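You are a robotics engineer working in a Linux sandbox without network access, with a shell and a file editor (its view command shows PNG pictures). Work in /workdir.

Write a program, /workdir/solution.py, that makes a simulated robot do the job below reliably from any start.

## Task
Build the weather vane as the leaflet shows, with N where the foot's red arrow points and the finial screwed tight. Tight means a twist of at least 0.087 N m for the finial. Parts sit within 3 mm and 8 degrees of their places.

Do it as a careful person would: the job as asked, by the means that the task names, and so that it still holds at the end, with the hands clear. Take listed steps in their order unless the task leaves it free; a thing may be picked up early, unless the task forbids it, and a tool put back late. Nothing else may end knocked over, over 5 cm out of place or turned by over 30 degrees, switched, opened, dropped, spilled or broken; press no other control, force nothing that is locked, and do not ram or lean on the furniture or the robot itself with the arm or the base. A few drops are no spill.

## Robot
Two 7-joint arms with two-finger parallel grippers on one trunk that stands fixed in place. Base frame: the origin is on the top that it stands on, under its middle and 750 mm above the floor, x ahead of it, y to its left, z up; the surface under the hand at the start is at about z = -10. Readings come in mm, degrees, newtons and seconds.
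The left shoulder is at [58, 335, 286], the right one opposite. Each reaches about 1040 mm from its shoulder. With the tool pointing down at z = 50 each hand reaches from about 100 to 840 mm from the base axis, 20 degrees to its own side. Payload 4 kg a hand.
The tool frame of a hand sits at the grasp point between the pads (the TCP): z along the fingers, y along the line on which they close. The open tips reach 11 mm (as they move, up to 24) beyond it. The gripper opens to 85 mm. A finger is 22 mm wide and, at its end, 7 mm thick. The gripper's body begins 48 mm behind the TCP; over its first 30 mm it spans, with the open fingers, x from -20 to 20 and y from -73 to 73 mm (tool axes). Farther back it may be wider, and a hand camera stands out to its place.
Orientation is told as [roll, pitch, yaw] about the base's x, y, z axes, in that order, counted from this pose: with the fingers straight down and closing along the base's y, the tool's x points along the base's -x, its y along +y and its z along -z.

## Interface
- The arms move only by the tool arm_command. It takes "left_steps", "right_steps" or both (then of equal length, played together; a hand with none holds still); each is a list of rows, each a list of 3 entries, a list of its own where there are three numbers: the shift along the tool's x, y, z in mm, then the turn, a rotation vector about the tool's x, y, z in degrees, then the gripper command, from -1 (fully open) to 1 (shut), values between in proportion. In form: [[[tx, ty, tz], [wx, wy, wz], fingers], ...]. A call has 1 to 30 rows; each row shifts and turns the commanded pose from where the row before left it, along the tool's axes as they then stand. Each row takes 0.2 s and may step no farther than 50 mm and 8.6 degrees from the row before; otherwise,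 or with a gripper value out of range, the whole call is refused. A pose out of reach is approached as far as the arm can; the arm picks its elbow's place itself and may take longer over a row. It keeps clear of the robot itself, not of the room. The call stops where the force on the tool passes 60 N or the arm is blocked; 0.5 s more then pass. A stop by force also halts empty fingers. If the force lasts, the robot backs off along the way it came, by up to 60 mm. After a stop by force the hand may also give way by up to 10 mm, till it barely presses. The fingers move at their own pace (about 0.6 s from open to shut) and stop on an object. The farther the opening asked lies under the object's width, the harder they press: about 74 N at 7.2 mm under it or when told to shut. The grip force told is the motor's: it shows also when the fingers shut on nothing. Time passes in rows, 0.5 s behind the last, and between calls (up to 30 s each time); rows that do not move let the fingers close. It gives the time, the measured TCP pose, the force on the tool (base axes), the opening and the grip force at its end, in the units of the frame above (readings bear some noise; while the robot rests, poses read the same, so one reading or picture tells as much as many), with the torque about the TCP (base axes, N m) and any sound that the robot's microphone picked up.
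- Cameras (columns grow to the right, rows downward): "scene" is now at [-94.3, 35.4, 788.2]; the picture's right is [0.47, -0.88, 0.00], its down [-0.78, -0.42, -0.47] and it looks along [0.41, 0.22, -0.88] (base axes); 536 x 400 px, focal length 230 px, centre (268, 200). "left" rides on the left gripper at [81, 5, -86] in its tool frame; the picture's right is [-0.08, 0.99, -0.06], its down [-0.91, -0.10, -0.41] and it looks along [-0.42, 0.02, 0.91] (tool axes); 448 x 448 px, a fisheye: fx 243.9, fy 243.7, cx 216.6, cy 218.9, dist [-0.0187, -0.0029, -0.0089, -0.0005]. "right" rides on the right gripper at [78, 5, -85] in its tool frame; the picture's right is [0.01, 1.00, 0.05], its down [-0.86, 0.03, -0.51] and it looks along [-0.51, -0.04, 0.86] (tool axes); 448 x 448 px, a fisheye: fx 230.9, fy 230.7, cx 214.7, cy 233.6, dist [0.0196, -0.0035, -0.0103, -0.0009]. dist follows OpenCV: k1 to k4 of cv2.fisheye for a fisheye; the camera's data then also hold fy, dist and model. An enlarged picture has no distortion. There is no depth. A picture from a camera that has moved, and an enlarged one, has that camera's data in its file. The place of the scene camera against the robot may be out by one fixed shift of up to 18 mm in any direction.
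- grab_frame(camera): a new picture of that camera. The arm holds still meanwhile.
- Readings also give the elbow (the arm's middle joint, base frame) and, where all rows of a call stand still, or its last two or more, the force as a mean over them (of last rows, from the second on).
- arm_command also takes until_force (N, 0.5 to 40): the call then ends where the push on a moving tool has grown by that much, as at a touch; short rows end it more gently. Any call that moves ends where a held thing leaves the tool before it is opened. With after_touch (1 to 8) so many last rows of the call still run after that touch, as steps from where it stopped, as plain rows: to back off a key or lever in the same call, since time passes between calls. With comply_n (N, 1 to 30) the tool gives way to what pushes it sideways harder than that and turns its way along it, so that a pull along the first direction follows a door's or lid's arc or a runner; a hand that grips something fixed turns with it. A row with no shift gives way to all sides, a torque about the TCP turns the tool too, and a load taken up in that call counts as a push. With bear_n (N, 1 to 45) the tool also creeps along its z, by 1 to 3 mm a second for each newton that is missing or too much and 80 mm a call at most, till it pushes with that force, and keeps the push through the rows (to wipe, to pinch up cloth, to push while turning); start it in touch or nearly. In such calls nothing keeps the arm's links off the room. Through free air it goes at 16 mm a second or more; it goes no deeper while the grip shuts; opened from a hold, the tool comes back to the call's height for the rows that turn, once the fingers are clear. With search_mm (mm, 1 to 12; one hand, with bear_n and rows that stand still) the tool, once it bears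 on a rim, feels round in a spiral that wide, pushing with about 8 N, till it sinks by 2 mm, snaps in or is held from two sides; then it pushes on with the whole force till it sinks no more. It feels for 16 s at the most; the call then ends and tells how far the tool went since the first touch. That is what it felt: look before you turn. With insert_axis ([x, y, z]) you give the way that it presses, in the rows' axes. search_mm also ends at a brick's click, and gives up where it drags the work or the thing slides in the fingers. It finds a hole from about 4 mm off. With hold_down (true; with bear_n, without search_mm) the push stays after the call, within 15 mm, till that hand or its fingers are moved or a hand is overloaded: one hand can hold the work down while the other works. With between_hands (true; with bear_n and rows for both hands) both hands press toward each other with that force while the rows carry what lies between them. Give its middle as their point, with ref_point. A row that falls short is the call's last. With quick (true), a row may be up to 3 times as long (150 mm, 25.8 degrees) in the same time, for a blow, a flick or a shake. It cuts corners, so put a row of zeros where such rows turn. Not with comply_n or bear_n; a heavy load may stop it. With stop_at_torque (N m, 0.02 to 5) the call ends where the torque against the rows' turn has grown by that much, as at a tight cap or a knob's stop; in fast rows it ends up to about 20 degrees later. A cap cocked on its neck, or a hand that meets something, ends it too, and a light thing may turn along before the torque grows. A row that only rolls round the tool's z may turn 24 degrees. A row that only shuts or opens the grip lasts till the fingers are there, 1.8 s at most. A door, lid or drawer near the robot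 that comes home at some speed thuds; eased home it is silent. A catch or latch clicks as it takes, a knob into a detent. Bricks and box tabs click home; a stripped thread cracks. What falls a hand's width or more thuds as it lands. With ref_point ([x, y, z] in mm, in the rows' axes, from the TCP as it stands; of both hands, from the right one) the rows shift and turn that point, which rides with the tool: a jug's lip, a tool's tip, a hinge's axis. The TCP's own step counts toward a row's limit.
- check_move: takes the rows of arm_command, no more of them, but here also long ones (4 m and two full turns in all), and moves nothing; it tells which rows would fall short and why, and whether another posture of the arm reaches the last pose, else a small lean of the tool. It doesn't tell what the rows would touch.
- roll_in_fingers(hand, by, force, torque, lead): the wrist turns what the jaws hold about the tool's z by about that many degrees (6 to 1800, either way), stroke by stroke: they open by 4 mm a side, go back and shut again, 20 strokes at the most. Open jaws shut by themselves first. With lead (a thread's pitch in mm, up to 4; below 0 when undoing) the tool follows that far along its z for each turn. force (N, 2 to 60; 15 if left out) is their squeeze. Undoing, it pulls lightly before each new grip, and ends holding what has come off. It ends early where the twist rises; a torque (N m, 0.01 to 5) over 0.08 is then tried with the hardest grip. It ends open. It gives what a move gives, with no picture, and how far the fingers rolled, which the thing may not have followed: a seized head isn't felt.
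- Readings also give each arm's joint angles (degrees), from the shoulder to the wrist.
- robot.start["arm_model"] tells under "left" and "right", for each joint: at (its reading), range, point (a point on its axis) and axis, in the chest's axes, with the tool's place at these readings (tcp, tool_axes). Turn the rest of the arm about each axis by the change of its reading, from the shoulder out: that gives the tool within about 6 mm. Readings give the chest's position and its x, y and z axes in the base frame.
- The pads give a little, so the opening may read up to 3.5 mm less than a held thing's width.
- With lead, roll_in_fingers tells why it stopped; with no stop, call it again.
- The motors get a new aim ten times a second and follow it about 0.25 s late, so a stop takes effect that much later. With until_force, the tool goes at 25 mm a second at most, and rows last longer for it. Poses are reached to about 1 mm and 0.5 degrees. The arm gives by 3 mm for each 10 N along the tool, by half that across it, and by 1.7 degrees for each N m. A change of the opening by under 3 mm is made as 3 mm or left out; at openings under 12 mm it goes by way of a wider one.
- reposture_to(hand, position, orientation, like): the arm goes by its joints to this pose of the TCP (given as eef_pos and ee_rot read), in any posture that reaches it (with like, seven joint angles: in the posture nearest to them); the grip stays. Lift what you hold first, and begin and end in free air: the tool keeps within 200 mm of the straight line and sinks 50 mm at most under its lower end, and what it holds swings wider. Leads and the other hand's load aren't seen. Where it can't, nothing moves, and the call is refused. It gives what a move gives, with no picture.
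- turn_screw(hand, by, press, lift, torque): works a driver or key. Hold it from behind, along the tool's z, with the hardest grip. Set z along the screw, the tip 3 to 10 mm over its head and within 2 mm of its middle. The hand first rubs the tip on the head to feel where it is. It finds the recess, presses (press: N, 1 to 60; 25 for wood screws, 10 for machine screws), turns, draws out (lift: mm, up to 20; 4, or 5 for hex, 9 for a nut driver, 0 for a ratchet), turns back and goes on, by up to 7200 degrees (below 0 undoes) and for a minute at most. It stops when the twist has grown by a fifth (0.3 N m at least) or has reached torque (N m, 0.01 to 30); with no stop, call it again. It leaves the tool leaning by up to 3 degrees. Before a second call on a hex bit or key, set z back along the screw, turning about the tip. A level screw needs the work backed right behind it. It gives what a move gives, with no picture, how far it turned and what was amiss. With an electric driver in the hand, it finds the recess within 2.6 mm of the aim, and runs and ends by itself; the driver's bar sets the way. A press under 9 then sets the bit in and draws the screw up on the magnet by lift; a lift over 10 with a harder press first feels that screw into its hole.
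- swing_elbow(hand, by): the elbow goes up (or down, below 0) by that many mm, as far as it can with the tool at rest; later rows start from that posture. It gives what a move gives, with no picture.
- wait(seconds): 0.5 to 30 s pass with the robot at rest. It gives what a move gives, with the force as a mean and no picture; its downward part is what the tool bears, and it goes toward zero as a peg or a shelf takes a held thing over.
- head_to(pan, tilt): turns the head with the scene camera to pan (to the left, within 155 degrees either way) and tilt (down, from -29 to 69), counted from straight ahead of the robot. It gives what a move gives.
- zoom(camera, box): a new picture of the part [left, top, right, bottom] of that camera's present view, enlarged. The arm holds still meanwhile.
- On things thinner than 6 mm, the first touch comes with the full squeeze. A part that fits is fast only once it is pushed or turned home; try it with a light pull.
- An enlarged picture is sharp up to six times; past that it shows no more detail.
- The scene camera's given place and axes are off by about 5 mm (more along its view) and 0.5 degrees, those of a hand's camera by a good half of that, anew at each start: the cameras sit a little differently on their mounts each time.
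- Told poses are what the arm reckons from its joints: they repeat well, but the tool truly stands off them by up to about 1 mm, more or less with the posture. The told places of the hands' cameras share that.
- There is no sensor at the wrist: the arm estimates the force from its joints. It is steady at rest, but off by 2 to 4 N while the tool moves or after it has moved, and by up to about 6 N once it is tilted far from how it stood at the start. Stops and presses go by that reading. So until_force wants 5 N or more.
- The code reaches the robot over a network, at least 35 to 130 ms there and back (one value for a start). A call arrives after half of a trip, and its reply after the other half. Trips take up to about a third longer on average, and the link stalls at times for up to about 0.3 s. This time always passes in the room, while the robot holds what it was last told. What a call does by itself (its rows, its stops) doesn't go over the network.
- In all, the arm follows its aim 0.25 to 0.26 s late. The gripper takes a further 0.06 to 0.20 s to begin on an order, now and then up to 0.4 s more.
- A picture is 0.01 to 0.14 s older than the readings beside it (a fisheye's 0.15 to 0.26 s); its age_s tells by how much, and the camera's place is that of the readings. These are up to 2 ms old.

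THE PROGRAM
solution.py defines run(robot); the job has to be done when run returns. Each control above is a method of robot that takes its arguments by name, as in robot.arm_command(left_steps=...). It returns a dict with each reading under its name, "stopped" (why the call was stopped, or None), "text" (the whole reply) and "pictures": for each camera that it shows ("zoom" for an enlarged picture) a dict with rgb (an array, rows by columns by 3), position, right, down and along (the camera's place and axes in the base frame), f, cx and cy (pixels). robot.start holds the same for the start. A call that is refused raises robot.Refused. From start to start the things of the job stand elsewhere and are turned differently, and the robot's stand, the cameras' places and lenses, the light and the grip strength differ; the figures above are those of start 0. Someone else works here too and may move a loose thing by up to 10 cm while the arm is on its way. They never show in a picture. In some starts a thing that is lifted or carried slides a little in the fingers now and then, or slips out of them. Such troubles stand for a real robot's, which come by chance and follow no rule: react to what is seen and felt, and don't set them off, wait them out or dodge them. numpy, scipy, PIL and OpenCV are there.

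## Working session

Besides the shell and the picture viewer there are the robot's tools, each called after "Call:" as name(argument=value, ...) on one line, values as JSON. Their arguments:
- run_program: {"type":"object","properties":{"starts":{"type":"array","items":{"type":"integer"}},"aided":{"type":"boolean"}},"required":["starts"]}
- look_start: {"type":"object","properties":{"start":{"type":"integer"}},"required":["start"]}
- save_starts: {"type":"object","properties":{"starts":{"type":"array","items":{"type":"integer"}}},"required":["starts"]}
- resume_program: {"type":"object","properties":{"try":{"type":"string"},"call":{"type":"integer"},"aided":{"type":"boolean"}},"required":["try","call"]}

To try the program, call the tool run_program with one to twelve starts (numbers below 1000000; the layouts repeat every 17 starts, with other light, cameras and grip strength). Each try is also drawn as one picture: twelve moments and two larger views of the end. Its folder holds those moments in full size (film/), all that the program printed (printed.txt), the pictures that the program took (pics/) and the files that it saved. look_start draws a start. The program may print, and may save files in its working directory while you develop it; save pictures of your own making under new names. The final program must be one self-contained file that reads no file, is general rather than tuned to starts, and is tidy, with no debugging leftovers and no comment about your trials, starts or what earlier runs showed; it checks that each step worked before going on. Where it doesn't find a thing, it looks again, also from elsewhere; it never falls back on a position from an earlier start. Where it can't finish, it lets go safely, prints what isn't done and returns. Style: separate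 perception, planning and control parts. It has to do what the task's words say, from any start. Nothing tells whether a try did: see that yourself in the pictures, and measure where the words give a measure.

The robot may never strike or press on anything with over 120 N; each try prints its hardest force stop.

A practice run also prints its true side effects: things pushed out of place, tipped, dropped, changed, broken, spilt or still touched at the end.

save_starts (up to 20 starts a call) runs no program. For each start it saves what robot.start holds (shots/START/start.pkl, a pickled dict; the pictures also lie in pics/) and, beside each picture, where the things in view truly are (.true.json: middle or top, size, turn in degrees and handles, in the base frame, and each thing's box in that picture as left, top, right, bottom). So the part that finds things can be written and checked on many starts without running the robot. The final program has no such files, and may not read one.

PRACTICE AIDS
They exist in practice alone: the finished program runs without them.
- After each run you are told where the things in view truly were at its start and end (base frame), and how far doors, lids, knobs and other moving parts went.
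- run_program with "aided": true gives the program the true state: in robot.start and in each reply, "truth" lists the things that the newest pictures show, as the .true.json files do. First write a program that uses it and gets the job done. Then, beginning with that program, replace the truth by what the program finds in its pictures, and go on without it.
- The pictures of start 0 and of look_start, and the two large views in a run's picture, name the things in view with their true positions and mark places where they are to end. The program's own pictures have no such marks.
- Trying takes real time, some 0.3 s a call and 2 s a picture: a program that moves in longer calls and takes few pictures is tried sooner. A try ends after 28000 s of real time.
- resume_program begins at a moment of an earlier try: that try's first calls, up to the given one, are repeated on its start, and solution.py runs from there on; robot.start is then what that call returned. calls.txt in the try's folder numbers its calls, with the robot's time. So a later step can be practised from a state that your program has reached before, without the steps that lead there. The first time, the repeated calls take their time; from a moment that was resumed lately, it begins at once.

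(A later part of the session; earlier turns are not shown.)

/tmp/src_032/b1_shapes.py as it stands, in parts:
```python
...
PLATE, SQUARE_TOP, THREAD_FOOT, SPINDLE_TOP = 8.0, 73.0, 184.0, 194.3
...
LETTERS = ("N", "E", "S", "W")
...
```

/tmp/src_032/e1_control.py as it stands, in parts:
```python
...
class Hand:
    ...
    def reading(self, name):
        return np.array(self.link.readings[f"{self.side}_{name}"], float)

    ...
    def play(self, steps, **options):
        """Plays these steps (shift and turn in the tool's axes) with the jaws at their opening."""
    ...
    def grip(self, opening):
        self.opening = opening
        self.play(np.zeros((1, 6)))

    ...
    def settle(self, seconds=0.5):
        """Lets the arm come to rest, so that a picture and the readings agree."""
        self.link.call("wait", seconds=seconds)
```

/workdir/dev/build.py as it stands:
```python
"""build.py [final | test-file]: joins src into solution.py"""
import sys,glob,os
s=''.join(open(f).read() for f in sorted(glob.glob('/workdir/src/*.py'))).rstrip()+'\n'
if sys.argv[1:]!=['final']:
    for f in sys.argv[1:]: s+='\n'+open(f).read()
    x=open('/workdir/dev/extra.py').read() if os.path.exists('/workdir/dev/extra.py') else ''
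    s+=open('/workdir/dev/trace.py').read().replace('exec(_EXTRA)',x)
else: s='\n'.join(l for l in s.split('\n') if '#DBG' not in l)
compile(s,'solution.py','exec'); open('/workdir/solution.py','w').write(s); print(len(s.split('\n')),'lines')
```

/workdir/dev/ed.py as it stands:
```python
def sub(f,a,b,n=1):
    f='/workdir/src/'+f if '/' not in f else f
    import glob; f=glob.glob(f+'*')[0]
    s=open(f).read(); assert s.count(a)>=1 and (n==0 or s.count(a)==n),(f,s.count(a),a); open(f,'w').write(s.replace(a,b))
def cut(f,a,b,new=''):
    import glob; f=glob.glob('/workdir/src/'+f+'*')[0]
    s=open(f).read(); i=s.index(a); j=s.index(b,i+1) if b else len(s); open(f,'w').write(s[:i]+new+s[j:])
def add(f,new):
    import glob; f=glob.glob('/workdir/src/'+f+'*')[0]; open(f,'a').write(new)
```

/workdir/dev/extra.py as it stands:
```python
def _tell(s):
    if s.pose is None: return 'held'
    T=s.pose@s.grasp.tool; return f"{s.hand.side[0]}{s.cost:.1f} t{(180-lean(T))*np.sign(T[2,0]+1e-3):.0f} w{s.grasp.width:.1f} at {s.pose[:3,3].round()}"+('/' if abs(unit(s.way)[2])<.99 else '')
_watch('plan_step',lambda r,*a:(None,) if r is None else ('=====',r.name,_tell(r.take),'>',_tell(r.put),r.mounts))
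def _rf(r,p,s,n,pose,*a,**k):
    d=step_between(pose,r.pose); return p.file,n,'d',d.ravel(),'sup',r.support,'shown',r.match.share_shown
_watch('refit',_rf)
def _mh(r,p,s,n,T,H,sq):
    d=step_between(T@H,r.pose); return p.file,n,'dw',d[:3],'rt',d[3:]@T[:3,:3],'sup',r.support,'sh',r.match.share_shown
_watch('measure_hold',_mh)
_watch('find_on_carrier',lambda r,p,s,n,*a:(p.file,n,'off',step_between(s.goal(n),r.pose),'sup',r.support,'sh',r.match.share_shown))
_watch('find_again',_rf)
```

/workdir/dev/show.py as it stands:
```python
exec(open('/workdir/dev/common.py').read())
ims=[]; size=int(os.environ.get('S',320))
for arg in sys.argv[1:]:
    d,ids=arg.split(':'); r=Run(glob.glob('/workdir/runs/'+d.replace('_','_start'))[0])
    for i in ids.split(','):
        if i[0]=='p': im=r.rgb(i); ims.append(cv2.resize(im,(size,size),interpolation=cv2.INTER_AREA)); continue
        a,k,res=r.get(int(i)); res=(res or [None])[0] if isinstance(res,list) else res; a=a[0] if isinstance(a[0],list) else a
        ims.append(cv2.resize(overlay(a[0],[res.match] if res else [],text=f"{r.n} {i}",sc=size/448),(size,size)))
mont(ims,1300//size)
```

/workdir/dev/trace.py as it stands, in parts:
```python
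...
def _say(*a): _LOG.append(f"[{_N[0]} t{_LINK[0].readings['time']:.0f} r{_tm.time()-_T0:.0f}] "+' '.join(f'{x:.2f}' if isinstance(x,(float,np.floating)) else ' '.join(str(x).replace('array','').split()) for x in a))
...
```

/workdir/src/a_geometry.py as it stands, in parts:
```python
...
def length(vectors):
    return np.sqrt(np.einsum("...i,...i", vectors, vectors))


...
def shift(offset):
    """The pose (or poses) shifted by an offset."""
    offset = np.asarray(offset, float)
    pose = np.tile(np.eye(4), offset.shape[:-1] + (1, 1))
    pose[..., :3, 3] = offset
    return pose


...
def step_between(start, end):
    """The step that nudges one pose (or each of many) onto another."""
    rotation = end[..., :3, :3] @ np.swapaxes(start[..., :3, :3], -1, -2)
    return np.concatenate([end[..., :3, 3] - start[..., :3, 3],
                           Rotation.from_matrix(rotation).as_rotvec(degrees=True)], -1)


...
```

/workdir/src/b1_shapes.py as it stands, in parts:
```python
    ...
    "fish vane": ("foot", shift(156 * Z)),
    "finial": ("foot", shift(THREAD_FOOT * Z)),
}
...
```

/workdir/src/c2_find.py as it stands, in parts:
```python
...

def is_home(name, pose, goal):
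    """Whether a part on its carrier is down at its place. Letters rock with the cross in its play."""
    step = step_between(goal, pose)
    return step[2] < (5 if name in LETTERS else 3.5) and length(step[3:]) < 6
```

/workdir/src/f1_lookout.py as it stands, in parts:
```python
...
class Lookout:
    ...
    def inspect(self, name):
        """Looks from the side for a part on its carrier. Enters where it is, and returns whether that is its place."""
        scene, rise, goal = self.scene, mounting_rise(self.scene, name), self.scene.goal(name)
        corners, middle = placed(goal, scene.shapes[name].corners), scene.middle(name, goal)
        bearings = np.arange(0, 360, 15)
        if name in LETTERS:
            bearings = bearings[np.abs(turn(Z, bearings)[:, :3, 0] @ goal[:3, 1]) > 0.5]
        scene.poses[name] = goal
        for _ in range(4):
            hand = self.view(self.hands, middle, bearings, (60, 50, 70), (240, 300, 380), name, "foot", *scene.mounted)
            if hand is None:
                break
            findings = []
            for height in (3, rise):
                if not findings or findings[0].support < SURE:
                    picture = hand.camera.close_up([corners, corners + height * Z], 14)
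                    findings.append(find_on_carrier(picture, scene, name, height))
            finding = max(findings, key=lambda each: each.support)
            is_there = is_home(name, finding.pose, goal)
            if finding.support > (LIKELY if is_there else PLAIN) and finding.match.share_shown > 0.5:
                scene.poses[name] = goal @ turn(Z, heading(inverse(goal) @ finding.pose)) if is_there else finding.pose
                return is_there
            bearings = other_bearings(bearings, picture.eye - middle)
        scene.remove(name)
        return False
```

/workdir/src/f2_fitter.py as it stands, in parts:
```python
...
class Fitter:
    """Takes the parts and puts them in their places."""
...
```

```bash
cd /workdir && python3 - <<'E'
import sys; sys.path.insert(0,'dev')
from ed import *
sub('b1','"finial": ("foot", shift(THREAD_FOOT * Z))','"finial": ("foot", shift(186 * Z))')
sub('c2','''def is_home(name, pose, goal):
    """Whether a part on its carrier is down at its place. Letters rock with the cross in its play."""
    step = step_between(goal, pose)
    return step[2] < (5 if name in LETTERS else 3.5) and length(step[3:]) < 6''','''def is_home(pose, goal):
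    """Whether a part that is seen on its carrier is down at its place, and not caught above it."""
    step = step_between(goal, pose)
    return step[2] < 5 and length(step[3:]) < 6''')
sub('f1','is_home(name, finding.pose, goal)','is_home(finding.pose, goal)')
E
W=170 dev/lg 035_start36 "===== E" | grep -vE "no way th|identify" | head -64 | tail -54
```

```text
[339] plan_step#115 ===== E held > r1.5 t27 w7.8 at [230. 208. 50.] True
[342]  r 1 [230.6 196.4 136.8] F [-1.5 -11.8 6.3] gap 8.00 67.90  
[343] measure_hold#116 p80 E dw [ 0.1 0.5 -0. ] rt [0. 0. 0.] sup 0.42 sh 0.34
[343] refit#117 p80 compass cross d [-0.2 0.1 0. 0. 0. 0. ] sup 0.18 sh 0.05
[344]  r 1 [230.5 196.5 136.8] F [-1.6 -11.7 6.3] gap 8.00 67.60  
[345]  r 11 u10 [231.2 198.4 124.9] F [-3.0 -3.1 3.6] gap 8.00 67.50 TOUCH 
[345] left [ 1.2 -3.9 22.1] rise 10.70
[346]  r 8 {'bear_n': 15 'search_mm': 4} [230.7 193.5 113.6] F [-2.9 -4.9 6.8] gap 8.00 67.80 it sank and bears again or is held from two sides 
[347] measure_hold#118 p81 E dw [-0.3 -2.3 -5.7] rt [-0. -6.3 -0. ] sup 0.62 sh 0.24
[347] left [ 0.7 -12.4 5. ]
[347] SETBACK it doesn't go home
[348]  r 5 u20 [230.0 193.0 136.4] F [-2.6 -2.0 1.0] gap 8.00 67.50  
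[352] measure_hold#119 p82 E dw [0.3 0.3 0. ] rt [ 0. -0.1 0. ] sup 0.53 sh 0.24
[353]  r 12 u10 [412.9 -80.5 73.0] F [-4.0 -3.3 4.2] gap 8.00 67.10  
[354]  r 9 u7 [413.1 -80.3 68.8] F [-3.9 -2.9 5.4] gap 8.00 68.30 TOUCH 
[355]  r 1 [413.1 -80.3 68.8] F [-3.8 -2.6 5.3] gap 19.60 0.10  
[356]  r 17 u20 [413.2 -79.9 148.9] F [-2.3 -2.4 3.1] gap 19.60 0.20  
[356] plan_step#120 ===== E r1.3 t27 w7.8 at [413. -70. -8.] > r0.5 t27 w7.8 at [230. 208. 50.] True
[357]  r 1 [413.0 -80.0 148.4] F [-2.3 -2.5 3.0] gap 23.60 0.00  
[359]  r 1 [412.6 -76.1 124.4] F [-1.7 -3.3 5.0] gap 23.60 0.00  
[360] find_again#121 p83 E d [-0.2 -4. -0. 0. 0. 1.3] sup 0.47 sh 1.00
[360] SETBACK the E is not where it was
[361]  r 1 u20 [412.5 -76.1 124.3] F [-1.7 -3.3 5.0] gap 23.60 0.00  
[369] cross_check#126 p86 p85 E [412.1 -90.7 -7.8] yaw -89.81 lean 0.41 sup 0.87 sh 1.00
[369] plan_step#127 ===== E r0.9 t9 w7.8 at [412. -91. -8.] > r0.3 t9 w7.8 at [230. 208. 50.] True
[370]  r 1 [350.4 -63.2 186.6] F [1.5 1.2 1.3] gap 23.60 0.00  
[372]  r 1 [412.4 -92.4 125.2] F [-1.1 -1.1 1.2] gap 23.60 0.00  
[373] find_again#128 p87 E d [ 0.7 0.1 0. 0. -0. -0.4] sup 0.91 sh 1.00
[374]  r 11 u10 [413.6 -92.4 73.5] F [0.4 -1.7 3.4] gap 23.60 0.00  
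[375] find_again#129 p88 E d [-0.3 0.1 0. -0. 0. 0.3] sup 0.91 sh 1.00
[376]  r 6 u10 [412.5 -92.5 44.9] F [-0.7 -1.6 3.9] gap 23.60 0.10  
[377]  r 1 [412.5 -92.6 46.0] F [-0.9 -1.5 3.3] gap 8.00 67.30  
[379]  r 16 u20 [412.7 -91.5 124.9] F [-1.1 -2.0 1.0] gap 8.00 67.90  
[380] measure_hold#130 p89 E dw [-0. 0.5 -0. ] rt [-0. 0.1 -0. ] sup 0.83 sh 0.45
[380] plan_step#131 ===== E held > r0.8 t9 w7.8 at [230. 208. 50.] True
[382]  r 1 [230.1 205.3 139.8] F [0.1 -1.3 2.3] gap 8.00 67.70  
[383] measure_hold#132 p90 E dw [ 0.1 -0.2 0. ] rt [0. 0. 0.] sup 0.91 sh 0.45
[383] refit#133 p90 compass cross d [-0.2 0. 0. 0. 0. 0. ] sup 0.46 sh 0.05
[384]  r 1 [230.1 205.3 139.7] F [0.1 -1.2 2.3] gap 8.00 68.00  
[385]  r 11 u10 [230.3 204.8 101.1] F [-0.1 -3.0 10.2] gap 8.00 67.20  
[386]  r 1 [230.4 204.9 101.9] F [-0.2 -0.3 5.1] gap 8.00 67.00  
[386] left [ 0.2 -0.3 -2.1] rise 10.70
[387]  r 1 [230.4 204.9 101.9] F [-0.2 -0.3 3.9] gap 19.90 0.00  
[388]  r 8 u20 [230.7 205.2 141.0] F [0.5 -1.0 1.0] gap 19.90 0.00  
[393] find_on_carrier#134 p91 E off [ 0.7 -0.8 0.6 0.1 -0.2 0.1] sup 0.97 sh 1.00
[393] plan_step#135 ===== copper ball r0.5 t27 w35.0 at [387. 298. -8.] > r0.8 t27 w35.0 at [233. 290. 66.] True
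[394]  r 1 [329.2 119.7 141.7] F [-3.3 -3.8 4.2] gap 51.10 0.10  
[397]  r 1 [390.7 292.3 100.2] F [-2.6 -3.5 1.8] gap 51.10 0.10  
[398] find_again#136 p92 copper ball d [-1. -1.4 0. 0. 0. 0. ] sup 0.97 sh 1.00
[399]  r 11 u10 [389.8 291.1 48.2] F [-1.1 -2.8 4.2] gap 51.10 0.00  
[400] find_again#137 p93 copper ball d [-0.1 -0.3 0. 0. 0. 0. ] sup 0.98 sh 1.00
[401]  r 6 u10 [390.0 290.8 20.5] F [-3.2 -1.8 3.8] gap 51.10 0.00  
[402]  r 1 [389.9 290.8 20.5] F [-3.5 -1.9 4.4] gap 34.40 57.10  
[404]  r 16 u20 [390.1 290.5 101.8] F [-1.5 -2.7 3.6] gap 34.40 57.40  
```

```bash
cd /workdir && W=170 dev/lg 035_start36 "===== E" | grep -vE "identify" | head -13; sed -n '339,343p' runs/035_start36/calls.txt | cut -c1-250; python3 dev/show.py 035_36:114,116,118,119
```

```text
[321] plan_step#111 ===== E r3.7 t27 w7.8 at [161. -98. -8.] > r0.6 t27 w7.8 at [230. 208. 50.] True
[322]  r 1 [249.5 -328.9 826.4] F [0.8 -0.4 1.5] gap 23.90 0.00  
[331]  r 1 [167.0 -101.9 124.0] F [0.4 -1.6 3.8] gap 23.90 0.10  
[332] find_again#112 p77 E d [-0.9 -0.4 0. 0. 0. 0.2] sup 0.96 sh 1.00
[333]  r 11 u10 [165.7 -103.0 72.1] F [-0.6 -3.9 4.4] gap 23.90 0.00  
[334] find_again#113 p78 E d [-0.7 0.1 0. 0. 0. -0.6] sup 0.95 sh 1.00
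[335]  r 6 u10 [164.8 -102.6 44.5] F [0.3 -0.4 2.8] gap 23.90 0.10  
[336]  r 1 [164.6 -102.7 44.5] F [0.3 -0.9 3.0] gap 8.00 68.20  
[338]  r 16 u20 [164.5 -103.0 126.2] F [-1.2 -2.9 0.9] gap 8.00 68.00  
[339] measure_hold#114 p79 E dw [-0. 0.6 0. ] rt [0. 0. 0.] sup 0.50 sh 0.32
[339] plan_step#115 ===== E held > r1.5 t27 w7.8 at [230. 208. 50.] True
[342]  r 1 [230.6 196.4 136.8] F [-1.5 -11.8 6.3] gap 8.00 67.90  
[343] measure_hold#116 p80 E dw [ 0.1 0.5 -0. ] rt [0. 0. 0.] sup 0.42 sh 0.34
339 727.7 s arm_command
340 733.9 s arm_command
341 733.9 s zoom
342 735.7 s arm_command
343 739.0 s reposture_to
```

View /tmp/m.png

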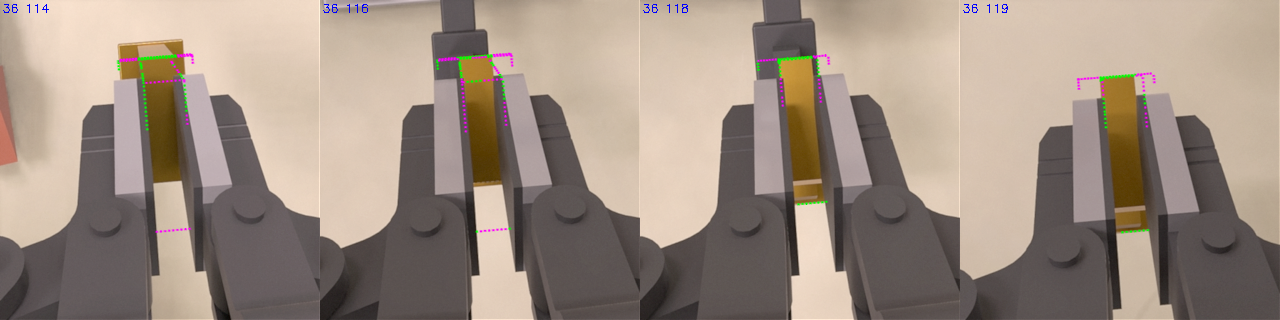

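```bash
cd /workdir && python3 dev/build.py && rm -rf /tmp/src_035 && cp -r src /tmp/src_035 && df -h /workdir | tail -1
```

```text
2092 lines
/dev/vda        252G  7.9G   74G  10% /
```

Call:
run_program(starts=[47,48,49,50,85,64,65,66,67,52,53,54])

```text
start 47: the program ran to its end; ended at 1076 s after 455 calls; force stops 0; side effects: none; picture: runs/036_start47/film.png
truly, at the start (base frame, mm): rain cone middle [122.0, 169.0, 5.0], turned 66.0 degrees; short sleeve middle [118.0, 466.0, 6.0], turned 74.0 degrees; compass cross middle [421.0, 429.0, 8.0], turned -126.0 degrees; copper ball middle [287.0, 640.0, 10.0], turned 155.0 degrees; long sleeve middle [207.0, 653.0, 16.0], turned -95.0 degrees; bearing ring middle [446.0, 570.0, 0.0], turned 36.0 degrees; fish vane middle [5.0, -157.0, 19.0], turned 143.0 degrees; north letter middle [142.0, 46.0, 24.0], turned 56.0 degrees; east letter middle [336.0, 85.0, 24.0], turned -16.0 degrees; south letter middle [278.0, 58.0, 24.0], turned -38.0 degrees; west letter middle [226.0, -122.0, 24.0], turned 90.0 degrees; finial middle [426.0, 2.0, 6.0], turned -83.0 degrees; leaflet middle [619.0, 182.0, 133.0], turned -100.0 degrees
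truly, at the end (base frame, mm): rain cone middle [289.0, 185.0, 13.0], turned -78.0 degrees; short sleeve middle [290.0, 185.0, 35.0], turned -55.0 degrees; compass cross middle [290.0, 185.0, 60.0], turned 81.0 degrees; copper ball middle [290.0, 185.0, 89.0], turned 56.0 degrees; long sleeve middle [290.0, 184.0, 125.0], turned 165.0 degrees; bearing ring middle [291.0, 184.0, 151.0], turned -4.0 degrees; fish vane middle [291.0, 186.0, 180.0], turned -99.0 degrees; north letter middle [378.0, 170.0, 86.0], turned -9.0 degrees; east letter middle [276.0, 98.0, 86.0], turned -99.0 degrees; south letter middle [203.0, 199.0, 86.0], turned -9.0 degrees; west letter middle [305.0, 272.0, 86.0], turned 81.0 degrees; finial middle [290.0, 185.0, 209.0], turned -51.0 degrees
The weather vane is built and its finial is tight.
setbacks 5 [453 t1070 r1055] find_o

start 48: the program ran to its end; ended at 1329 s after 585 calls; force stops 0; side effects: none; picture: runs/036_start48/film.png
truly, at the start (base frame, mm): rain cone middle [143.0, 793.0, 1.0], turned -135.0 degrees; short sleeve middle [367.0, 657.0, 2.0], turned -95.0 degrees; compass cross middle [340.0, 489.0, 4.0], turned -113.0 degrees; copper ball middle [5.0, 510.0, 6.0], turned 92.0 degrees; long sleeve middle [152.0, 697.0, 11.0], turned -18.0 degrees; bearing ring middle [146.0, 377.0, -4.0], turned 53.0 degrees; fish vane middle [372.0, -212.0, 15.0], turned -117.0 degrees; north letter middle [211.0, -104.0, 20.0], turned 51.0 degrees; east letter middle [325.0, 212.0, 20.0], turned -116.0 degrees; south letter middle [307.0, 46.0, 20.0], turned 89.0 degrees; west letter middle [252.0, -223.0, 20.0], turned -157.0 degrees; finial middle [219.0, 91.0, 2.0], turned -84.0 degrees
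truly, at the end (base frame, mm): rain cone middle [244.0, 281.0, 9.0], turned 140.0 degrees; short sleeve middle [245.0, 282.0, 31.0], turned -154.0 degrees; compass cross middle [244.0, 282.0, 56.0], turned -176.0 degrees; copper ball middle [244.0, 282.0, 85.0], turned -39.0 degrees; long sleeve middle [244.0, 282.0, 121.0], turned -72.0 degrees; bearing ring middle [245.0, 281.0, 147.0], turned 40.0 degrees; fish vane middle [244.0, 283.0, 176.0], turned -85.0 degrees; north letter middle [332.0, 288.0, 82.0], turned 4.0 degrees; east letter middle [251.0, 194.0, 82.0], turned -85.0 degrees; south letter middle [156.0, 275.0, 82.0], turned 4.0 degrees; west letter middle [238.0, 370.0, 82.0], turned -86.0 degrees; finial middle [244.0, 281.0, 204.0], turned 21.0 degrees
The weather vane is built and its finial is tight.
setbacks 3 [583 t1323 r1347] find_o

start 49: the program ran to its end; ended at 1494 s after 689 calls; force stops 0; side effects: none; picture: runs/036_start49/film.png
truly, at the start (base frame, mm): rain cone middle [594.0, 470.0, 10.0], turned 140.0 degrees; short sleeve middle [475.0, 533.0, 11.0], turned -91.0 degrees; compass cross middle [325.0, 426.0, 13.0], turned 89.0 degrees; copper ball middle [194.0, 171.0, 15.0], turned -28.0 degrees; long sleeve middle [388.0, 145.0, 20.0], turned -106.0 degrees; bearing ring middle [386.0, 675.0, 5.0], turned -179.0 degrees; fish vane middle [106.0, -144.0, 24.0], turned 174.0 degrees; north letter middle [541.0, 643.0, 29.0], turned -59.0 degrees; east letter middle [87.0, 152.0, 29.0], turned 45.0 degrees; south letter middle [327.0, 56.0, 29.0], turned 115.0 degrees; west letter middle [-134.0, -69.0, 29.0], turned -169.0 degrees; finial middle [239.0, -7.0, 11.0], turned 102.0 degrees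; leaflet middle [535.0, 56.0, 132.0], turned -133.0 degrees
truly, at the end (base frame, mm): rain cone middle [293.0, 204.0, 18.0], turned 66.0 degrees; compass cross middle [292.0, 204.0, 65.0], turned 46.0 degrees; copper ball middle [292.0, 204.0, 94.0], turned -26.0 degrees; long sleeve middle [292.0, 204.0, 130.0], turned -105.0 degrees; bearing ring middle [292.0, 203.0, 156.0], turned 152.0 degrees; fish vane middle [293.0, 204.0, 185.0], turned -134.0 degrees; north letter middle [356.0, 142.0, 91.0], turned -44.0 degrees; east letter middle [231.0, 140.0, 91.0], turned -134.0 degrees; south letter middle [229.0, 266.0, 91.0], turned -44.0 degrees; west letter middle [354.0, 267.0, 91.0], turned -134.0 degrees; finial middle [292.0, 204.0, 213.0], turned 158.0 degrees
The weather vane is built and its finial is tight.
setbacks 4 [687 t1489 r1598] find_o

start 50: the program ran to its end; ended at 1469 s after 603 calls; force stops 0; side effects: none; picture: runs/036_start50/film.png
truly, at the start (base frame, mm): rain cone middle [136.0, 239.0, 7.0], turned 169.0 degrees; short sleeve middle [193.0, -31.0, 8.0], turned -128.0 degrees; compass cross middle [360.0, 32.0, 10.0], turned -91.0 degrees; copper ball middle [17.0, 219.0, 12.0], turned 111.0 degrees; long sleeve middle [78.0, -20.0, 17.0], turned -98.0 degrees; bearing ring middle [199.0, 245.0, 1.0], turned -143.0 degrees; fish vane middle [443.0, -293.0, 20.0], turned 74.0 degrees; north letter middle [261.0, -315.0, 25.0], turned 45.0 degrees; east letter middle [474.0, -539.0, 25.0], turned -119.0 degrees; south letter middle [389.0, -157.0, 25.0], turned 47.0 degrees; west letter middle [246.0, -397.0, 25.0], turned -166.0 degrees; finial middle [201.0, -352.0, 7.0], turned 19.0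 degrees; leaflet middle [612.0, -112.0, 121.0], turned -75.0 degrees
truly, at the end (base frame, mm): rain cone middle [259.0, -184.0, 15.0], turned 163.0 degrees; short sleeve middle [258.0, -185.0, 36.0], turned -135.0 degrees; compass cross middle [258.0, -184.0, 61.0], turned -171.0 degrees; copper ball middle [257.0, -184.0, 89.0], turned 104.0 degrees; long sleeve middle [258.0, -184.0, 125.0], turned -134.0 degrees; bearing ring middle [258.0, -184.0, 151.0], turned 92.0 degrees; fish vane middle [258.0, -183.0, 179.0], turned -81.0 degrees; north letter middle [344.0, -170.0, 86.0], turned 9.0 degrees; east letter middle [271.0, -270.0, 86.0], turned -81.0 degrees; south letter middle [172.0, -197.0, 86.0], turned 9.0 degrees; west letter middle [244.0, -98.0, 86.0], turned -81.0 degrees; finial middle [258.0, -184.0, 207.0], turned -84.0 degrees
The weather vane is built and its finial is tight.
setbacks 5 [601 t1463 r1485] find_o

start 85: the program ran to its end; ended at 1188 s after 512 calls; force stops 0; side effects: none; picture: runs/036_start85/film.png
truly, at the start (base frame, mm): rain cone middle [311.0, 738.0, 1.0], turned -103.0 degrees; short sleeve middle [475.0, 684.0, 2.0], turned 147.0 degrees; compass cross middle [285.0, 452.0, 4.0], turned -41.0 degrees; copper ball middle [314.0, 150.0, 6.0], turned -40.0 degrees; long sleeve middle [469.0, 471.0, 11.0], turned -106.0 degrees; bearing ring middle [291.0, 671.0, -5.0], turned 109.0 degrees; fish vane middle [287.0, 13.0, 14.0], turned -39.0 degrees; north letter middle [455.0, 158.0, 20.0], turned 102.0 degrees; east letter middle [461.0, 308.0, 20.0], turned 112.0 degrees; south letter middle [255.0, -66.0, 20.0], turned -80.0 degrees; west letter middle [90.0, 68.0, 20.0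], turned 168.0 degrees; finial middle [127.0, -36.0, 1.0], turned 128.0 degrees; leaflet middle [621.0, 167.0, 120.0], turned -105.0 degrees
truly, at the end (base frame, mm): rain cone middle [305.0, 283.0, 9.0], turned -157.0 degrees; compass cross middle [305.0, 282.0, 56.0], turned -100.0 degrees; copper ball middle [305.0, 282.0, 85.0], turned -80.0 degrees; long sleeve middle [306.0, 282.0, 122.0], turned -116.0 degrees; bearing ring middle [305.0, 282.0, 148.0], turned 113.0 degrees; fish vane middle [306.0, 283.0, 177.0], turned -100.0 degrees; north letter middle [393.0, 266.0, 82.0], turned -10.0 degrees; east letter middle [289.0, 194.0, 82.0], turned -101.0 degrees; south letter middle [218.0, 298.0, 82.0], turned -11.0 degrees; west letter middle [322.0, 369.0, 82.0], turned -101.0 degrees; finial middle [305.0, 282.0, 205.0], turned -166.0 degrees
The weather vane is built and its finial is tight.
setbacks 2 [510 t1184 r1159] find_o

start 64: the program ran to its end; ended at 1333 s after 594 calls; force stops 0; side effects: none; picture: runs/036_start64/film.png
truly, at the start (base frame, mm): rain cone middle [122.0, 169.0, 5.0], turned 66.0 degrees; short sleeve middle [118.0, 466.0, 6.0], turned 74.0 degrees; compass cross middle [421.0, 429.0, 8.0], turned -126.0 degrees; copper ball middle [287.0, 640.0, 10.0], turned 155.0 degrees; long sleeve middle [207.0, 653.0, 16.0], turned -95.0 degrees; bearing ring middle [446.0, 570.0, 0.0], turned 36.0 degrees; fish vane middle [5.0, -157.0, 19.0], turned 143.0 degrees; north letter middle [142.0, 46.0, 24.0], turned 56.0 degrees; east letter middle [336.0, 85.0, 24.0], turned -16.0 degrees; south letter middle [278.0, 58.0, 24.0], turned -38.0 degrees; west letter middle [226.0, -122.0, 24.0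], turned 90.0 degrees; finial middle [427.0, 3.0, 6.0], turned -84.0 degrees; leaflet middle [619.0, 182.0, 133.0], turned -100.0 degrees
truly, at the end (base frame, mm): rain cone middle [289.0, 184.0, 13.0], turned -77.0 degrees; short sleeve middle [290.0, 184.0, 35.0], turned 35.0 degrees; compass cross middle [290.0, 185.0, 60.0], turned -99.0 degrees; copper ball middle [291.0, 184.0, 89.0], turned 100.0 degrees; long sleeve middle [291.0, 185.0, 126.0], turned 166.0 degrees; bearing ring middle [290.0, 184.0, 152.0], turned 12.0 degrees; fish vane middle [290.0, 186.0, 181.0], turned -98.0 degrees; north letter middle [378.0, 171.0, 86.0], turned -9.0 degrees; east letter middle [276.0, 98.0, 86.0], turned -100.0 degrees; south letter middle [203.0, 199.0, 86.0], turned -9.0 degrees; west letter middle [305.0, 272.0, 86.0], turned 81.0 degrees; finial middle [290.0, 185.0, 209.0], turned 130.0 degrees
The weather vane is built and its finial is tight.
setbacks 9 [591 t1327 r1404] find_o

start 65: the program ran to its end; ended at 1279 s after 524 calls; force stops 0; side effects: none; picture: runs/036_start65/film.png
truly, at the start (base frame, mm): rain cone middle [143.0, 793.0, 1.0], turned -135.0 degrees; short sleeve middle [367.0, 657.0, 2.0], turned -95.0 degrees; compass cross middle [340.0, 489.0, 4.0], turned -113.0 degrees; copper ball middle [5.0, 510.0, 6.0], turned 92.0 degrees; long sleeve middle [152.0, 697.0, 11.0], turned -18.0 degrees; bearing ring middle [146.0, 377.0, -4.0], turned 53.0 degrees; fish vane middle [372.0, -212.0, 15.0], turned -117.0 degrees; north letter middle [211.0, -104.0, 20.0], turned 51.0 degrees; east letter middle [325.0, 212.0, 20.0], turned -116.0 degrees; south letter middle [307.0, 46.0, 20.0], turned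 89.0 degrees; west letter middle [252.0, -223.0, 20.0], turned -157.0 degrees; finial middle [219.0, 91.0, 2.0], turned -84.0 degrees
truly, at the end (base frame, mm): rain cone middle [244.0, 280.0, 9.0], turned 124.0 degrees; compass cross middle [244.0, 281.0, 56.0], turned -175.0 degrees; copper ball middle [244.0, 282.0, 85.0], turned -39.0 degrees; long sleeve middle [244.0, 281.0, 121.0], turned -72.0 degrees; bearing ring middle [244.0, 282.0, 147.0], turned 39.0 degrees; fish vane middle [245.0, 282.0, 176.0], turned -85.0 degrees; north letter middle [332.0, 289.0, 82.0], turned 5.0 degrees; east letter middle [252.0, 194.0, 82.0], turned -85.0 degrees; south letter middle [156.0, 273.0, 82.0], turned 5.0 degrees; west letter middle [236.0, 369.0, 82.0], turned -85.0 degrees; finial middle [244.0, 281.0, 204.0], turned 54.0 degrees
The weather vane is built and its finial is tight.
setbacks 4 [522 t1274 r1216] find_o

start 66: the program ran to its end; ended at 1492 s after 674 calls; force stops 0; side effects: none; picture: runs/036_start66/film.png
truly, at the start (base frame, mm): rain cone middle [594.0, 470.0, 10.0], turned 140.0 degrees; short sleeve middle [475.0, 533.0, 11.0], turned -91.0 degrees; compass cross middle [325.0, 426.0, 13.0], turned 89.0 degrees; copper ball middle [194.0, 171.0, 15.0], turned -28.0 degrees; long sleeve middle [388.0, 145.0, 20.0], turned -106.0 degrees; bearing ring middle [386.0, 675.0, 5.0], turned -179.0 degrees; fish vane middle [106.0, -144.0, 24.0], turned 174.0 degrees; north letter middle [541.0, 643.0, 29.0], turned -59.0 degrees; east letter middle [87.0, 152.0, 29.0], turned 45.0 degrees; south letter middle [327.0, 56.0, 29.0], turned 115.0 degrees; west letter middle [-134.0, -69.0, 29.0], turned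 -169.0 degrees; finial middle [245.0, -8.0, 11.0], turned 53.0 degrees; leaflet middle [535.0, 56.0, 132.0], turned -133.0 degrees
truly, at the end (base frame, mm): rain cone middle [292.0, 203.0, 18.0], turned 66.0 degrees; short sleeve middle [292.0, 204.0, 40.0], turned -150.0 degrees; compass cross middle [292.0, 204.0, 65.0], turned 46.0 degrees; copper ball middle [292.0, 204.0, 94.0], turned -26.0 degrees; long sleeve middle [292.0, 203.0, 130.0], turned -105.0 degrees; bearing ring middle [292.0, 204.0, 156.0], turned 123.0 degrees; fish vane middle [293.0, 205.0, 186.0], turned -134.0 degrees; north letter middle [356.0, 143.0, 91.0], turned -44.0 degrees; east letter middle [231.0, 140.0, 91.0], turned -134.0 degrees; south letter middle [229.0, 265.0, 91.0], turned -44.0 degrees; west letter middle [354.0, 268.0, 91.0], turned -134.0 degrees; finial middle [292.0, 204.0, 213.0], turned -157.0 degrees
The weather vane is built and its finial is tight.
setbacks 2 [672 t1486 r1594] find_o

start 67: the program ran to its end; ended at 1344 s after 533 calls; force stops 0; side effects: none; picture: runs/036_start67/film.png
truly, at the start (base frame, mm): rain cone middle [136.0, 239.0, 7.0], turned 169.0 degrees; short sleeve middle [193.0, -31.0, 8.0], turned -128.0 degrees; compass cross middle [360.0, 32.0, 10.0], turned -91.0 degrees; copper ball middle [17.0, 219.0, 12.0], turned 111.0 degrees; long sleeve middle [78.0, -20.0, 17.0], turned -98.0 degrees; bearing ring middle [199.0, 245.0, 1.0], turned -143.0 degrees; fish vane middle [443.0, -293.0, 20.0], turned 74.0 degrees; north letter middle [261.0, -315.0, 25.0], turned 45.0 degrees; east letter middle [474.0, -539.0, 25.0], turned -119.0 degrees; south letter middle [389.0, -157.0, 25.0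], turned 47.0 degrees; west letter middle [246.0, -397.0, 25.0], turned -166.0 degrees; finial middle [202.0, -352.0, 7.0], turned 19.0 degrees
truly, at the end (base frame, mm): rain cone middle [258.0, -185.0, 15.0], turned 165.0 degrees; short sleeve middle [258.0, -185.0, 36.0], turned -135.0 degrees; compass cross middle [258.0, -184.0, 61.0], turned -171.0 degrees; copper ball middle [257.0, -184.0, 89.0], turned 102.0 degrees; long sleeve middle [258.0, -185.0, 125.0], turned -135.0 degrees; bearing ring middle [257.0, -185.0, 151.0], turned -133.0 degrees; fish vane middle [257.0, -184.0, 179.0], turned -81.0 degrees; north letter middle [344.0, -171.0, 86.0], turned 9.0 degrees; east letter middle [270.0, -271.0, 86.0], turned -81.0 degrees; south letter middle [172.0, -198.0, 86.0], turned 9.0 degrees; west letter middle [244.0, -98.0, 86.0], turned -82.0 degrees; finial middle [258.0, -184.0, 207.0], turned -171.0 degrees
The weather vane is built and its finial is tight.
setbacks 4 [531 t1337 r1413] find_o

start 52: the program ran to its end; ended at 1437 s after 644 calls; force stops 0; side effects: none; picture: runs/036_start52/film.png
truly, at the start (base frame, mm): rain cone middle [234.0, 320.0, 6.0], turned 47.0 degrees; short sleeve middle [495.0, 223.0, 7.0], turned -38.0 degrees; compass cross middle [576.0, 352.0, 9.0], turned -114.0 degrees; copper ball middle [670.0, 672.0, 11.0], turned 164.0 degrees; long sleeve middle [450.0, 135.0, 16.0], turned -127.0 degrees; bearing ring middle [543.0, 611.0, 0.0], turned 10.0 degrees; fish vane middle [325.0, 85.0, 19.0], turned 158.0 degrees; north letter middle [225.0, 186.0, 25.0], turned 74.0 degrees; east letter middle [331.0, 358.0, 25.0], turned 50.0 degrees; south letter middle [145.0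, 281.0, 25.0], turned -146.0 degrees; west letter middle [84.0, -178.0, 25.0], turned -148.0 degrees; finial middle [102.0, 179.0, 6.0], turned -131.0 degrees; leaflet middle [597.0, -18.0, 128.0], turned -139.0 degrees
truly, at the end (base frame, mm): rain cone middle [377.0, 230.0, 14.0], turned 30.0 degrees; compass cross middle [378.0, 230.0, 62.0], turned -45.0 degrees; copper ball middle [378.0, 230.0, 91.0], turned 73.0 degrees; long sleeve middle [378.0, 230.0, 129.0], turned -99.0 degrees; bearing ring middle [377.0, 230.0, 155.0], turned 9.0 degrees; fish vane middle [378.0, 230.0, 185.0], turned -136.0 degrees; north letter middle [441.0, 166.0, 88.0], turned -45.0 degrees; east letter middle [314.0, 166.0, 88.0], turned -137.0 degrees; south letter middle [314.0, 294.0, 88.0], turned -45.0 degrees; west letter middle [442.0, 293.0, 88.0], turned -135.0 degrees; finial middle [377.0, 230.0, 213.0], turned 25.0 degrees
The weather vane is built and its finial is tight.
setbacks 3 [641 t1431 r1523] find_o

start 53: the program ran to its end; ended at 1270 s after 546 calls; force stops 0; side effects: none; picture: runs/036_start53/film.png
truly, at the start (base frame, mm): rain cone middle [299.0, 134.0, 1.0], turned -160.0 degrees; short sleeve middle [393.0, 770.0, 2.0], turned 44.0 degrees; compass cross middle [284.0, 533.0, 4.0], turned -51.0 degrees; copper ball middle [386.0, 296.0, 6.0], turned 13.0 degrees; long sleeve middle [82.0, 561.0, 11.0], turned -131.0 degrees; bearing ring middle [364.0, 822.0, -4.0], turned 161.0 degrees; fish vane middle [52.0, -120.0, 14.0], turned -26.0 degrees; north letter middle [104.0, 193.0, 19.0], turned -67.0 degrees; east letter middle [160.0, -99.0, 19.0], turned -34.0 degrees; south letter middle [298.0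, 212.0, 19.0], turned -131.0 degrees; west letter middle [221.0, 831.0, 19.0], turned -52.0 degrees; finial middle [266.0, -19.0, 2.0], turned 159.0 degrees
truly, at the end (base frame, mm): rain cone middle [232.0, 290.0, 9.0], turned -118.0 degrees; short sleeve middle [233.0, 290.0, 30.0], turned 13.0 degrees; compass cross middle [233.0, 290.0, 53.0], turned -92.0 degrees; copper ball middle [232.0, 290.0, 81.0], turned -19.0 degrees; bearing ring middle [233.0, 290.0, 139.0], turned 131.0 degrees; fish vane middle [233.0, 291.0, 167.0], turned -92.0 degrees; north letter middle [316.0, 288.0, 78.0], turned -2.0 degrees; east letter middle [230.0, 206.0, 78.0], turned -92.0 degrees; south letter middle [149.0, 292.0, 78.0], turned -2.0 degrees; west letter middle [235.0, 374.0, 78.0], turned 89.0 degrees; finial middle [233.0, 290.0, 193.0], turned 75.0 degrees
The weather vane is built and its finial is tight.
setbacks 11 [544 t1264 r1268] find_o

start 54: the program ran to its end; ended at 1370 s after 598 calls; force stops 0; side effects: none; picture: runs/036_start54/film.png
truly, at the start (base frame, mm): rain cone middle [743.0, 482.0, 4.0], turned -105.0 degrees; short sleeve middle [241.0, 139.0, 5.0], turned -160.0 degrees; compass cross middle [396.0, 430.0, 7.0], turned -15.0 degrees; copper ball middle [336.0, 688.0, 9.0], turned -167.0 degrees; long sleeve middle [-30.0, 75.0, 14.0], turned -99.0 degrees; bearing ring middle [295.0, 618.0, -1.0], turned -75.0 degrees; fish vane middle [151.0, 79.0, 17.0], turned -69.0 degrees; north letter middle [586.0, 607.0, 22.0], turned 151.0 degrees; east letter middle [52.0, -115.0, 22.0], turned -169.0 degrees; south letter middle [206.0, -103.0, 22.0], turned 123.0 degrees; west letter middle [347.0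, 168.0, 22.0], turned -150.0 degrees; finial middle [67.0, 244.0, 4.0], turned 145.0 degrees; leaflet middle [624.0, 135.0, 130.0], turned -138.0 degrees
truly, at the end (base frame, mm): rain cone middle [324.0, 266.0, 11.0], turned -180.0 degrees; short sleeve middle [323.0, 266.0, 32.0], turned 154.0 degrees; compass cross middle [324.0, 266.0, 56.0], turned -45.0 degrees; copper ball middle [324.0, 266.0, 84.0], turned 149.0 degrees; bearing ring middle [323.0, 266.0, 144.0], turned -104.0 degrees; fish vane middle [324.0, 266.0, 172.0], turned -135.0 degrees; north letter middle [384.0, 206.0, 82.0], turned -45.0 degrees; east letter middle [264.0, 205.0, 82.0], turned -135.0 degrees; south letter middle [263.0, 326.0, 82.0], turned -44.0 degrees; west letter middle [384.0, 327.0, 82.0], turned -135.0 degrees; finial middle [323.0, 266.0, 200.0], turned 1.0 degrees
The weather vane is built and its finial is tight.
setbacks 3 [596 t1365 r1380] find_o
```

```bash
cd /workdir && dev/sb 036 4 | grep -v "^==" | cut -c1-110 | sort | awk '{$1="";print}' | sed -E 's/\[[^]]*\]//g' | sort | uniq -c; grep -h "heard" runs/03[56]*/log.txt | sed 's/.*heard/heard/' | sort | uniq -c; cat dev/t_only.py; cat > dev/t_torque.py <<'E'
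# test: mount the finial alone, then measure the twist against the angle
ONLY=['finial']; _st=Fitter.screw_tight
def _t(hand):
    ok=_st(hand); hand.grip(hand.width-11); hand.settle(2); m0=hand.reading('moment')[2]; P=hand.pose; out=[]
    for k in range(70):
        d=1.0 if k<20 else 2.5
        hand.play(np.array([[0,0,0,0,0,d]]+[[0]*6]*3,float)); t=hand.link.readings['text']
        out.append(f"{-step_between(P,hand.pose)[5]:.0f}:{hand.reading('moment')[2]-m0:.3f}"+('!'+t.split('heard')[1][:14] if 'heard' in t else ''))
        if 'crack' in t or abs(hand.reading('moment')[2]-m0)>0.9: break
    _say('TORQUE',ok,m0,' '.join(out)); return ok
Fitter.screw_tight=staticmethod(_t)
E
python3 dev/build.py dev/t_torque.py
```

```text
      3  STOP reposture_to  at  the held thing left the tool
      1  it is out of sight or out of reach
      1  the finial has moved
      3  the finial is not where it was
      2  the left arm has been stopped on its way
      1  the left arm has left its way
      2  the part has left the hand
      1  the right arm has been stopped on its way
ONLY=["finial"]
2104 lines
```

Call:
run_program(starts=[47,85,53], aided=true)

```text
start 47: the program ran to its end; ended at 510 s after 196 calls; force stops 0; side effects: none; picture: runs/037_start47/film.png
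truly, at the start (base frame, mm): rain cone middle [122.0, 169.0, 5.0], turned 66.0 degrees; short sleeve middle [118.0, 466.0, 6.0], turned 74.0 degrees; compass cross middle [421.0, 429.0, 8.0], turned -126.0 degrees; copper ball middle [287.0, 640.0, 10.0], turned 155.0 degrees; long sleeve middle [207.0, 653.0, 16.0], turned -95.0 degrees; bearing ring middle [446.0, 570.0, 0.0], turned 36.0 degrees; fish vane middle [5.0, -157.0, 19.0], turned 143.0 degrees; north letter middle [142.0, 46.0, 24.0], turned 56.0 degrees; east letter middle [336.0, 85.0, 24.0], turned -16.0 degrees; south letter middle [278.0, 58.0, 24.0], turned -38.0 degrees; west letter middle [226.0, -122.0, 24.0], turned 90.0 degrees; finial middle [426.0, 2.0, 6.0], turned -83.0 degrees; leaflet middle [619.0, 182.0, 133.0], turned -100.0 degrees
truly, at the end (base frame, mm): rain cone middle [122.0, 169.0, 5.0], turned 66.0 degrees; short sleeve middle [118.0, 466.0, 6.0], turned 74.0 degrees; compass cross middle [421.0, 429.0, 8.0], turned -126.0 degrees; copper ball middle [287.0, 640.0, 10.0], turned 155.0 degrees; long sleeve middle [207.0, 653.0, 16.0], turned -95.0 degrees; bearing ring middle [446.0, 570.0, 0.0], turned 36.0 degrees; fish vane middle [5.0, -157.0, 19.0], turned 143.0 degrees; north letter middle [142.0, 46.0, 24.0], turned 56.0 degrees; east letter middle [336.0, 85.0, 24.0], turned -16.0 degrees; south letter middle [278.0, 58.0, 24.0], turned -38.0 degrees; west letter middle [226.0, -122.0, 24.0], turned 90.0 degrees; finial middle [290.0, 185.0, 209.0], turned -140.0 degrees
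The weather vane is built and its finial is tight.
setbacks 0 [193 t504 r395] find_on_

start 85: the program ran to its end; ended at 584 s after 202 calls; force stops 0; side effects: none; picture: runs/037_start85/film.png
truly, at the start (base frame, mm): rain cone middle [311.0, 738.0, 1.0], turned -103.0 degrees; short sleeve middle [475.0, 684.0, 2.0], turned 147.0 degrees; compass cross middle [285.0, 452.0, 4.0], turned -41.0 degrees; copper ball middle [314.0, 150.0, 6.0], turned -40.0 degrees; long sleeve middle [469.0, 471.0, 11.0], turned -106.0 degrees; bearing ring middle [291.0, 671.0, -5.0], turned 109.0 degrees; fish vane middle [287.0, 13.0, 14.0], turned -39.0 degrees; north letter middle [455.0, 158.0, 20.0], turned 102.0 degrees; east letter middle [461.0, 308.0, 20.0], turned 112.0 degrees; south letter middle [255.0, -66.0, 20.0], turned -80.0 degrees; west letter middle [90.0, 68.0, 20.0], turned 168.0 degrees; finial middle [127.0, -36.0, 1.0], turned 128.0 degrees; leaflet middle [621.0, 167.0, 120.0], turned -105.0 degrees
truly, at the end (base frame, mm): rain cone middle [311.0, 738.0, 1.0], turned -103.0 degrees; short sleeve middle [475.0, 684.0, 2.0], turned 147.0 degrees; compass cross middle [285.0, 452.0, 4.0], turned -41.0 degrees; copper ball middle [314.0, 150.0, 6.0], turned -40.0 degrees; long sleeve middle [469.0, 471.0, 11.0], turned -106.0 degrees; bearing ring middle [291.0, 671.0, -5.0], turned 109.0 degrees; fish vane middle [287.0, 13.0, 14.0], turned -39.0 degrees; north letter middle [455.0, 158.0, 20.0], turned 102.0 degrees; east letter middle [461.0, 308.0, 20.0], turned 112.0 degrees; south letter middle [255.0, -66.0, 20.0], turned -80.0 degrees; west letter middle [90.0, 68.0, 20.0], turned 168.0 degrees; finial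 middle [305.0, 282.0, 205.0], turned -109.0 degrees
The weather vane is built and its finial is tight.
setbacks 0 [200 t580 r464] find_on_

start 53: the program ran to its end; ended at 574 s after 221 calls; force stops 0; side effects: none; picture: runs/037_start53/film.png
truly, at the start (base frame, mm): rain cone middle [299.0, 134.0, 1.0], turned -160.0 degrees; short sleeve middle [393.0, 770.0, 2.0], turned 44.0 degrees; compass cross middle [284.0, 533.0, 4.0], turned -51.0 degrees; copper ball middle [386.0, 296.0, 6.0], turned 13.0 degrees; long sleeve middle [82.0, 561.0, 11.0], turned -131.0 degrees; bearing ring middle [364.0, 822.0, -4.0], turned 161.0 degrees; fish vane middle [52.0, -120.0, 14.0], turned -26.0 degrees; north letter middle [104.0, 193.0, 19.0], turned -67.0 degrees; east letter middle [160.0, -99.0, 19.0], turned -34.0 degrees; south letter middle [298.0, 212.0, 19.0], turned -131.0 degrees; west letter middle [221.0, 831.0, 19.0], turned -52.0 degrees; finial middle [266.0, -19.0, 2.0], turned 159.0 degrees
truly, at the end (base frame, mm): rain cone middle [299.0, 134.0, 1.0], turned -160.0 degrees; short sleeve middle [393.0, 770.0, 2.0], turned 44.0 degrees; compass cross middle [284.0, 533.0, 4.0], turned -51.0 degrees; copper ball middle [386.0, 296.0, 6.0], turned 13.0 degrees; long sleeve middle [82.0, 561.0, 11.0], turned -131.0 degrees; bearing ring middle [364.0, 822.0, -4.0], turned 161.0 degrees; fish vane middle [52.0, -120.0, 14.0], turned -26.0 degrees; north letter middle [104.0, 193.0, 19.0], turned -67.0 degrees; east letter middle [160.0, -99.0, 19.0], turned -34.0 degrees; south letter middle [298.0, 212.0, 19.0], turned -131.0 degrees; west letter middle [221.0, 831.0, 19.0], turned -52.0 degrees; finial middle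 [233.0, 290.0, 193.0], turned -58.0 degrees
The weather vane is built and its finial is tight.
setbacks 2 [219 t568 r461] find_on_
```

```bash
cd /workdir && grep -h "TORQUE" runs/037*/log.txt | cut -c1-900; grep -h "roll [lr]" runs/037*/log.txt | sed -E 's/\{.*\}//' | cut -c20-220; grep -h -B3 -A6 "left its way\|out of sight" runs/036*/log.txt | grep -v "no way th" | cut -c1-220
```

```text
[187 t496 r389] TORQUE True 0.08 0:0.110 2:0.100 2:0.040 3:0.240 4:0.240 5:0.260 6:0.250 7:0.200 9:0.090 9:-0.020 11:0.020 12:-0.150 13:-0.210 14:-0.260 15:-0.140 15:-0.010 16:0.120 17:0.310 17:0.490 18:0.640 20:0.860 23:0.810 25:0.720 28:0.740 30:0.690 33:0.570 36:0.550 38:0.540 41:0.480 44:0.450 47:0.320 49:0.260 52:0.150 54:0.070 57:-0.020 60:0.140 61:0.560 63:0.850 65:1.100
[213 t560 r456] TORQUE True 0.01 1:0.100 1:0.590 2:0.890 2:1.160
[194 t571 r458] TORQUE True -0.01 1:0.180 1:0.580 1:1.140
ll l 0  [291.7, 183.9, 218.5] F [-0.4, -0.9, 2.3] gap 43.70 0.10  fingers rolled: 890.0 | strokes: 6
ll l 0  [290.7, 184.4, 215.2] F [-0.8, -1.0, 2.6] gap 42.90 0.00  fingers rolled: 720.0 | strokes: 5
ll l 0  [290.6, 184.7, 214.8] F [0.7, -1.1, 0.9] gap 41.40 0.10 the twist at the wrist rose to the torque asked for fingers rolled: 96.0 | strokes: 3
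ll r 0  [233.2, 290.1, 195.9] F [1.6, 2.0, -0.8] gap 38.10 0.50  fingers rolled: 740.0 | strokes: 5
ll r 0  [233.0, 290.3, 195.3] F [0.6, 1.3, -0.2] gap 38.10 0.00  fingers rolled: 720.0 | strokes: 5
ll r 0  [233.5, 289.9, 194.8] F [0.5, 1.4, -2.2] gap 38.10 0.20 the twist at the wrist rose to the torque asked for fingers rolled: 194.0 | strokes: 4
ll l 0  [305.6, 281.7, 215.0] F [1.5, -0.3, 0.8] gap 43.50 0.00  fingers rolled: 710.0 | strokes: 5
ll l 0  [304.9, 281.6, 212.5] F [0.3, -2.0, 0.2] gap 43.30 0.00  fingers rolled: 720.0 | strokes: 5
ll l 0  [305.6, 281.5, 210.6] F [0.7, -1.0, 0.5] gap 42.80 0.10 the twist at the wrist rose to the torque asked for fingers rolled: 630.0 | strokes: 6
[545 t1000 r1118] identify#314 0.2s p191 [362.7 268.7 -1. ] None
[546 t1000 r1119] identify#316 0.3s p192 [196.2 216.2 -1. ] None
[546 t1000 r1119] plan_step#318 0.0s None
[546 t1000 r1119] SETBACK it is out of sight or out of reach
[550 t1007 r1123] identify#320 0.2s p194 [386.4 677. -1. ] bearing ring [387. 674.5 -1. ] yaw 0.00 lean 0.00 sup 0.77 shown 1.00
[551 t1007 r1124] identify#322 0.1s p195 [515.4 933.5 -1. ] None
[552 t1007 r1125] identify#324 0.2s p196 [384.9 89. -1. ] None
[553 t1007 r1126] identify#326 0.2s p197 [ 3.9 414.5 -1. ] None
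[554 t1007 r1127] identify#328 0.2s p198 [363.9 146. -1. ] None
[555 t1007 r1128] identify#330 0.2s p199 [320.4 290. -1. ] None
--
[116 t205 r215] plan_step#62 5.2s ===== rain cone l2.1 t54 w53.6 at [144. 793. -9.] > l1.9 t54 w53.6 at [244. 281. -0.] True
[117 t208 r217]  arm_ l 1 {} [386.1, 45.7, 186.2] F [1.7, -0.1, -1.1] gap 69.30 0.10  
[120 t217 r225] astray [ 0.9 1.3 -17.1 101.3 11.3 29.7 -36.6] [-28.6 -39.1 -33.9 126.8 37.3 -29.5 -46.3] [ 24.9 -24.6 -17.2 127.3 -38.3 -30.5 44.9] True
[120 t217 r225] SETBACK the left arm has left its way
[120 t217 r228] plan_step#63 3.3s ===== rain cone l2.7 t54 w53.6 at [144. 793. -9.] > l2.0 t54 w53.6 at [244. 281. -0.] True
[121 t219 r229]  arm_ l 1 {} [412.5, 92.8, 661.8] F [-1.7, -0.9, -0.7] gap 69.30 0.10  
[126 t230 r235]  arm_ l 1 {} [152.7, 793.1, 94.1] F [2.1, 1.3, -1.9] gap 69.30 0.10  
[127 t230 r236] find_again#64 0.1s p46 rain cone d [-0.9 0.1 0. 0. 0. 0. ] sup 0.96 shown 1.00
[128 t233 r237]  arm_ l 11 {'until_force': 10} [152.6, 793.0, 41.9] F [1.4, -0.6, 0.3] gap 69.30 0.00  
[129 t233 r239] find_again#65 0.5s p47 rain cone d [-0. 0. 0. 0. 0. 0.] sup 0.96 shown 1.00
```

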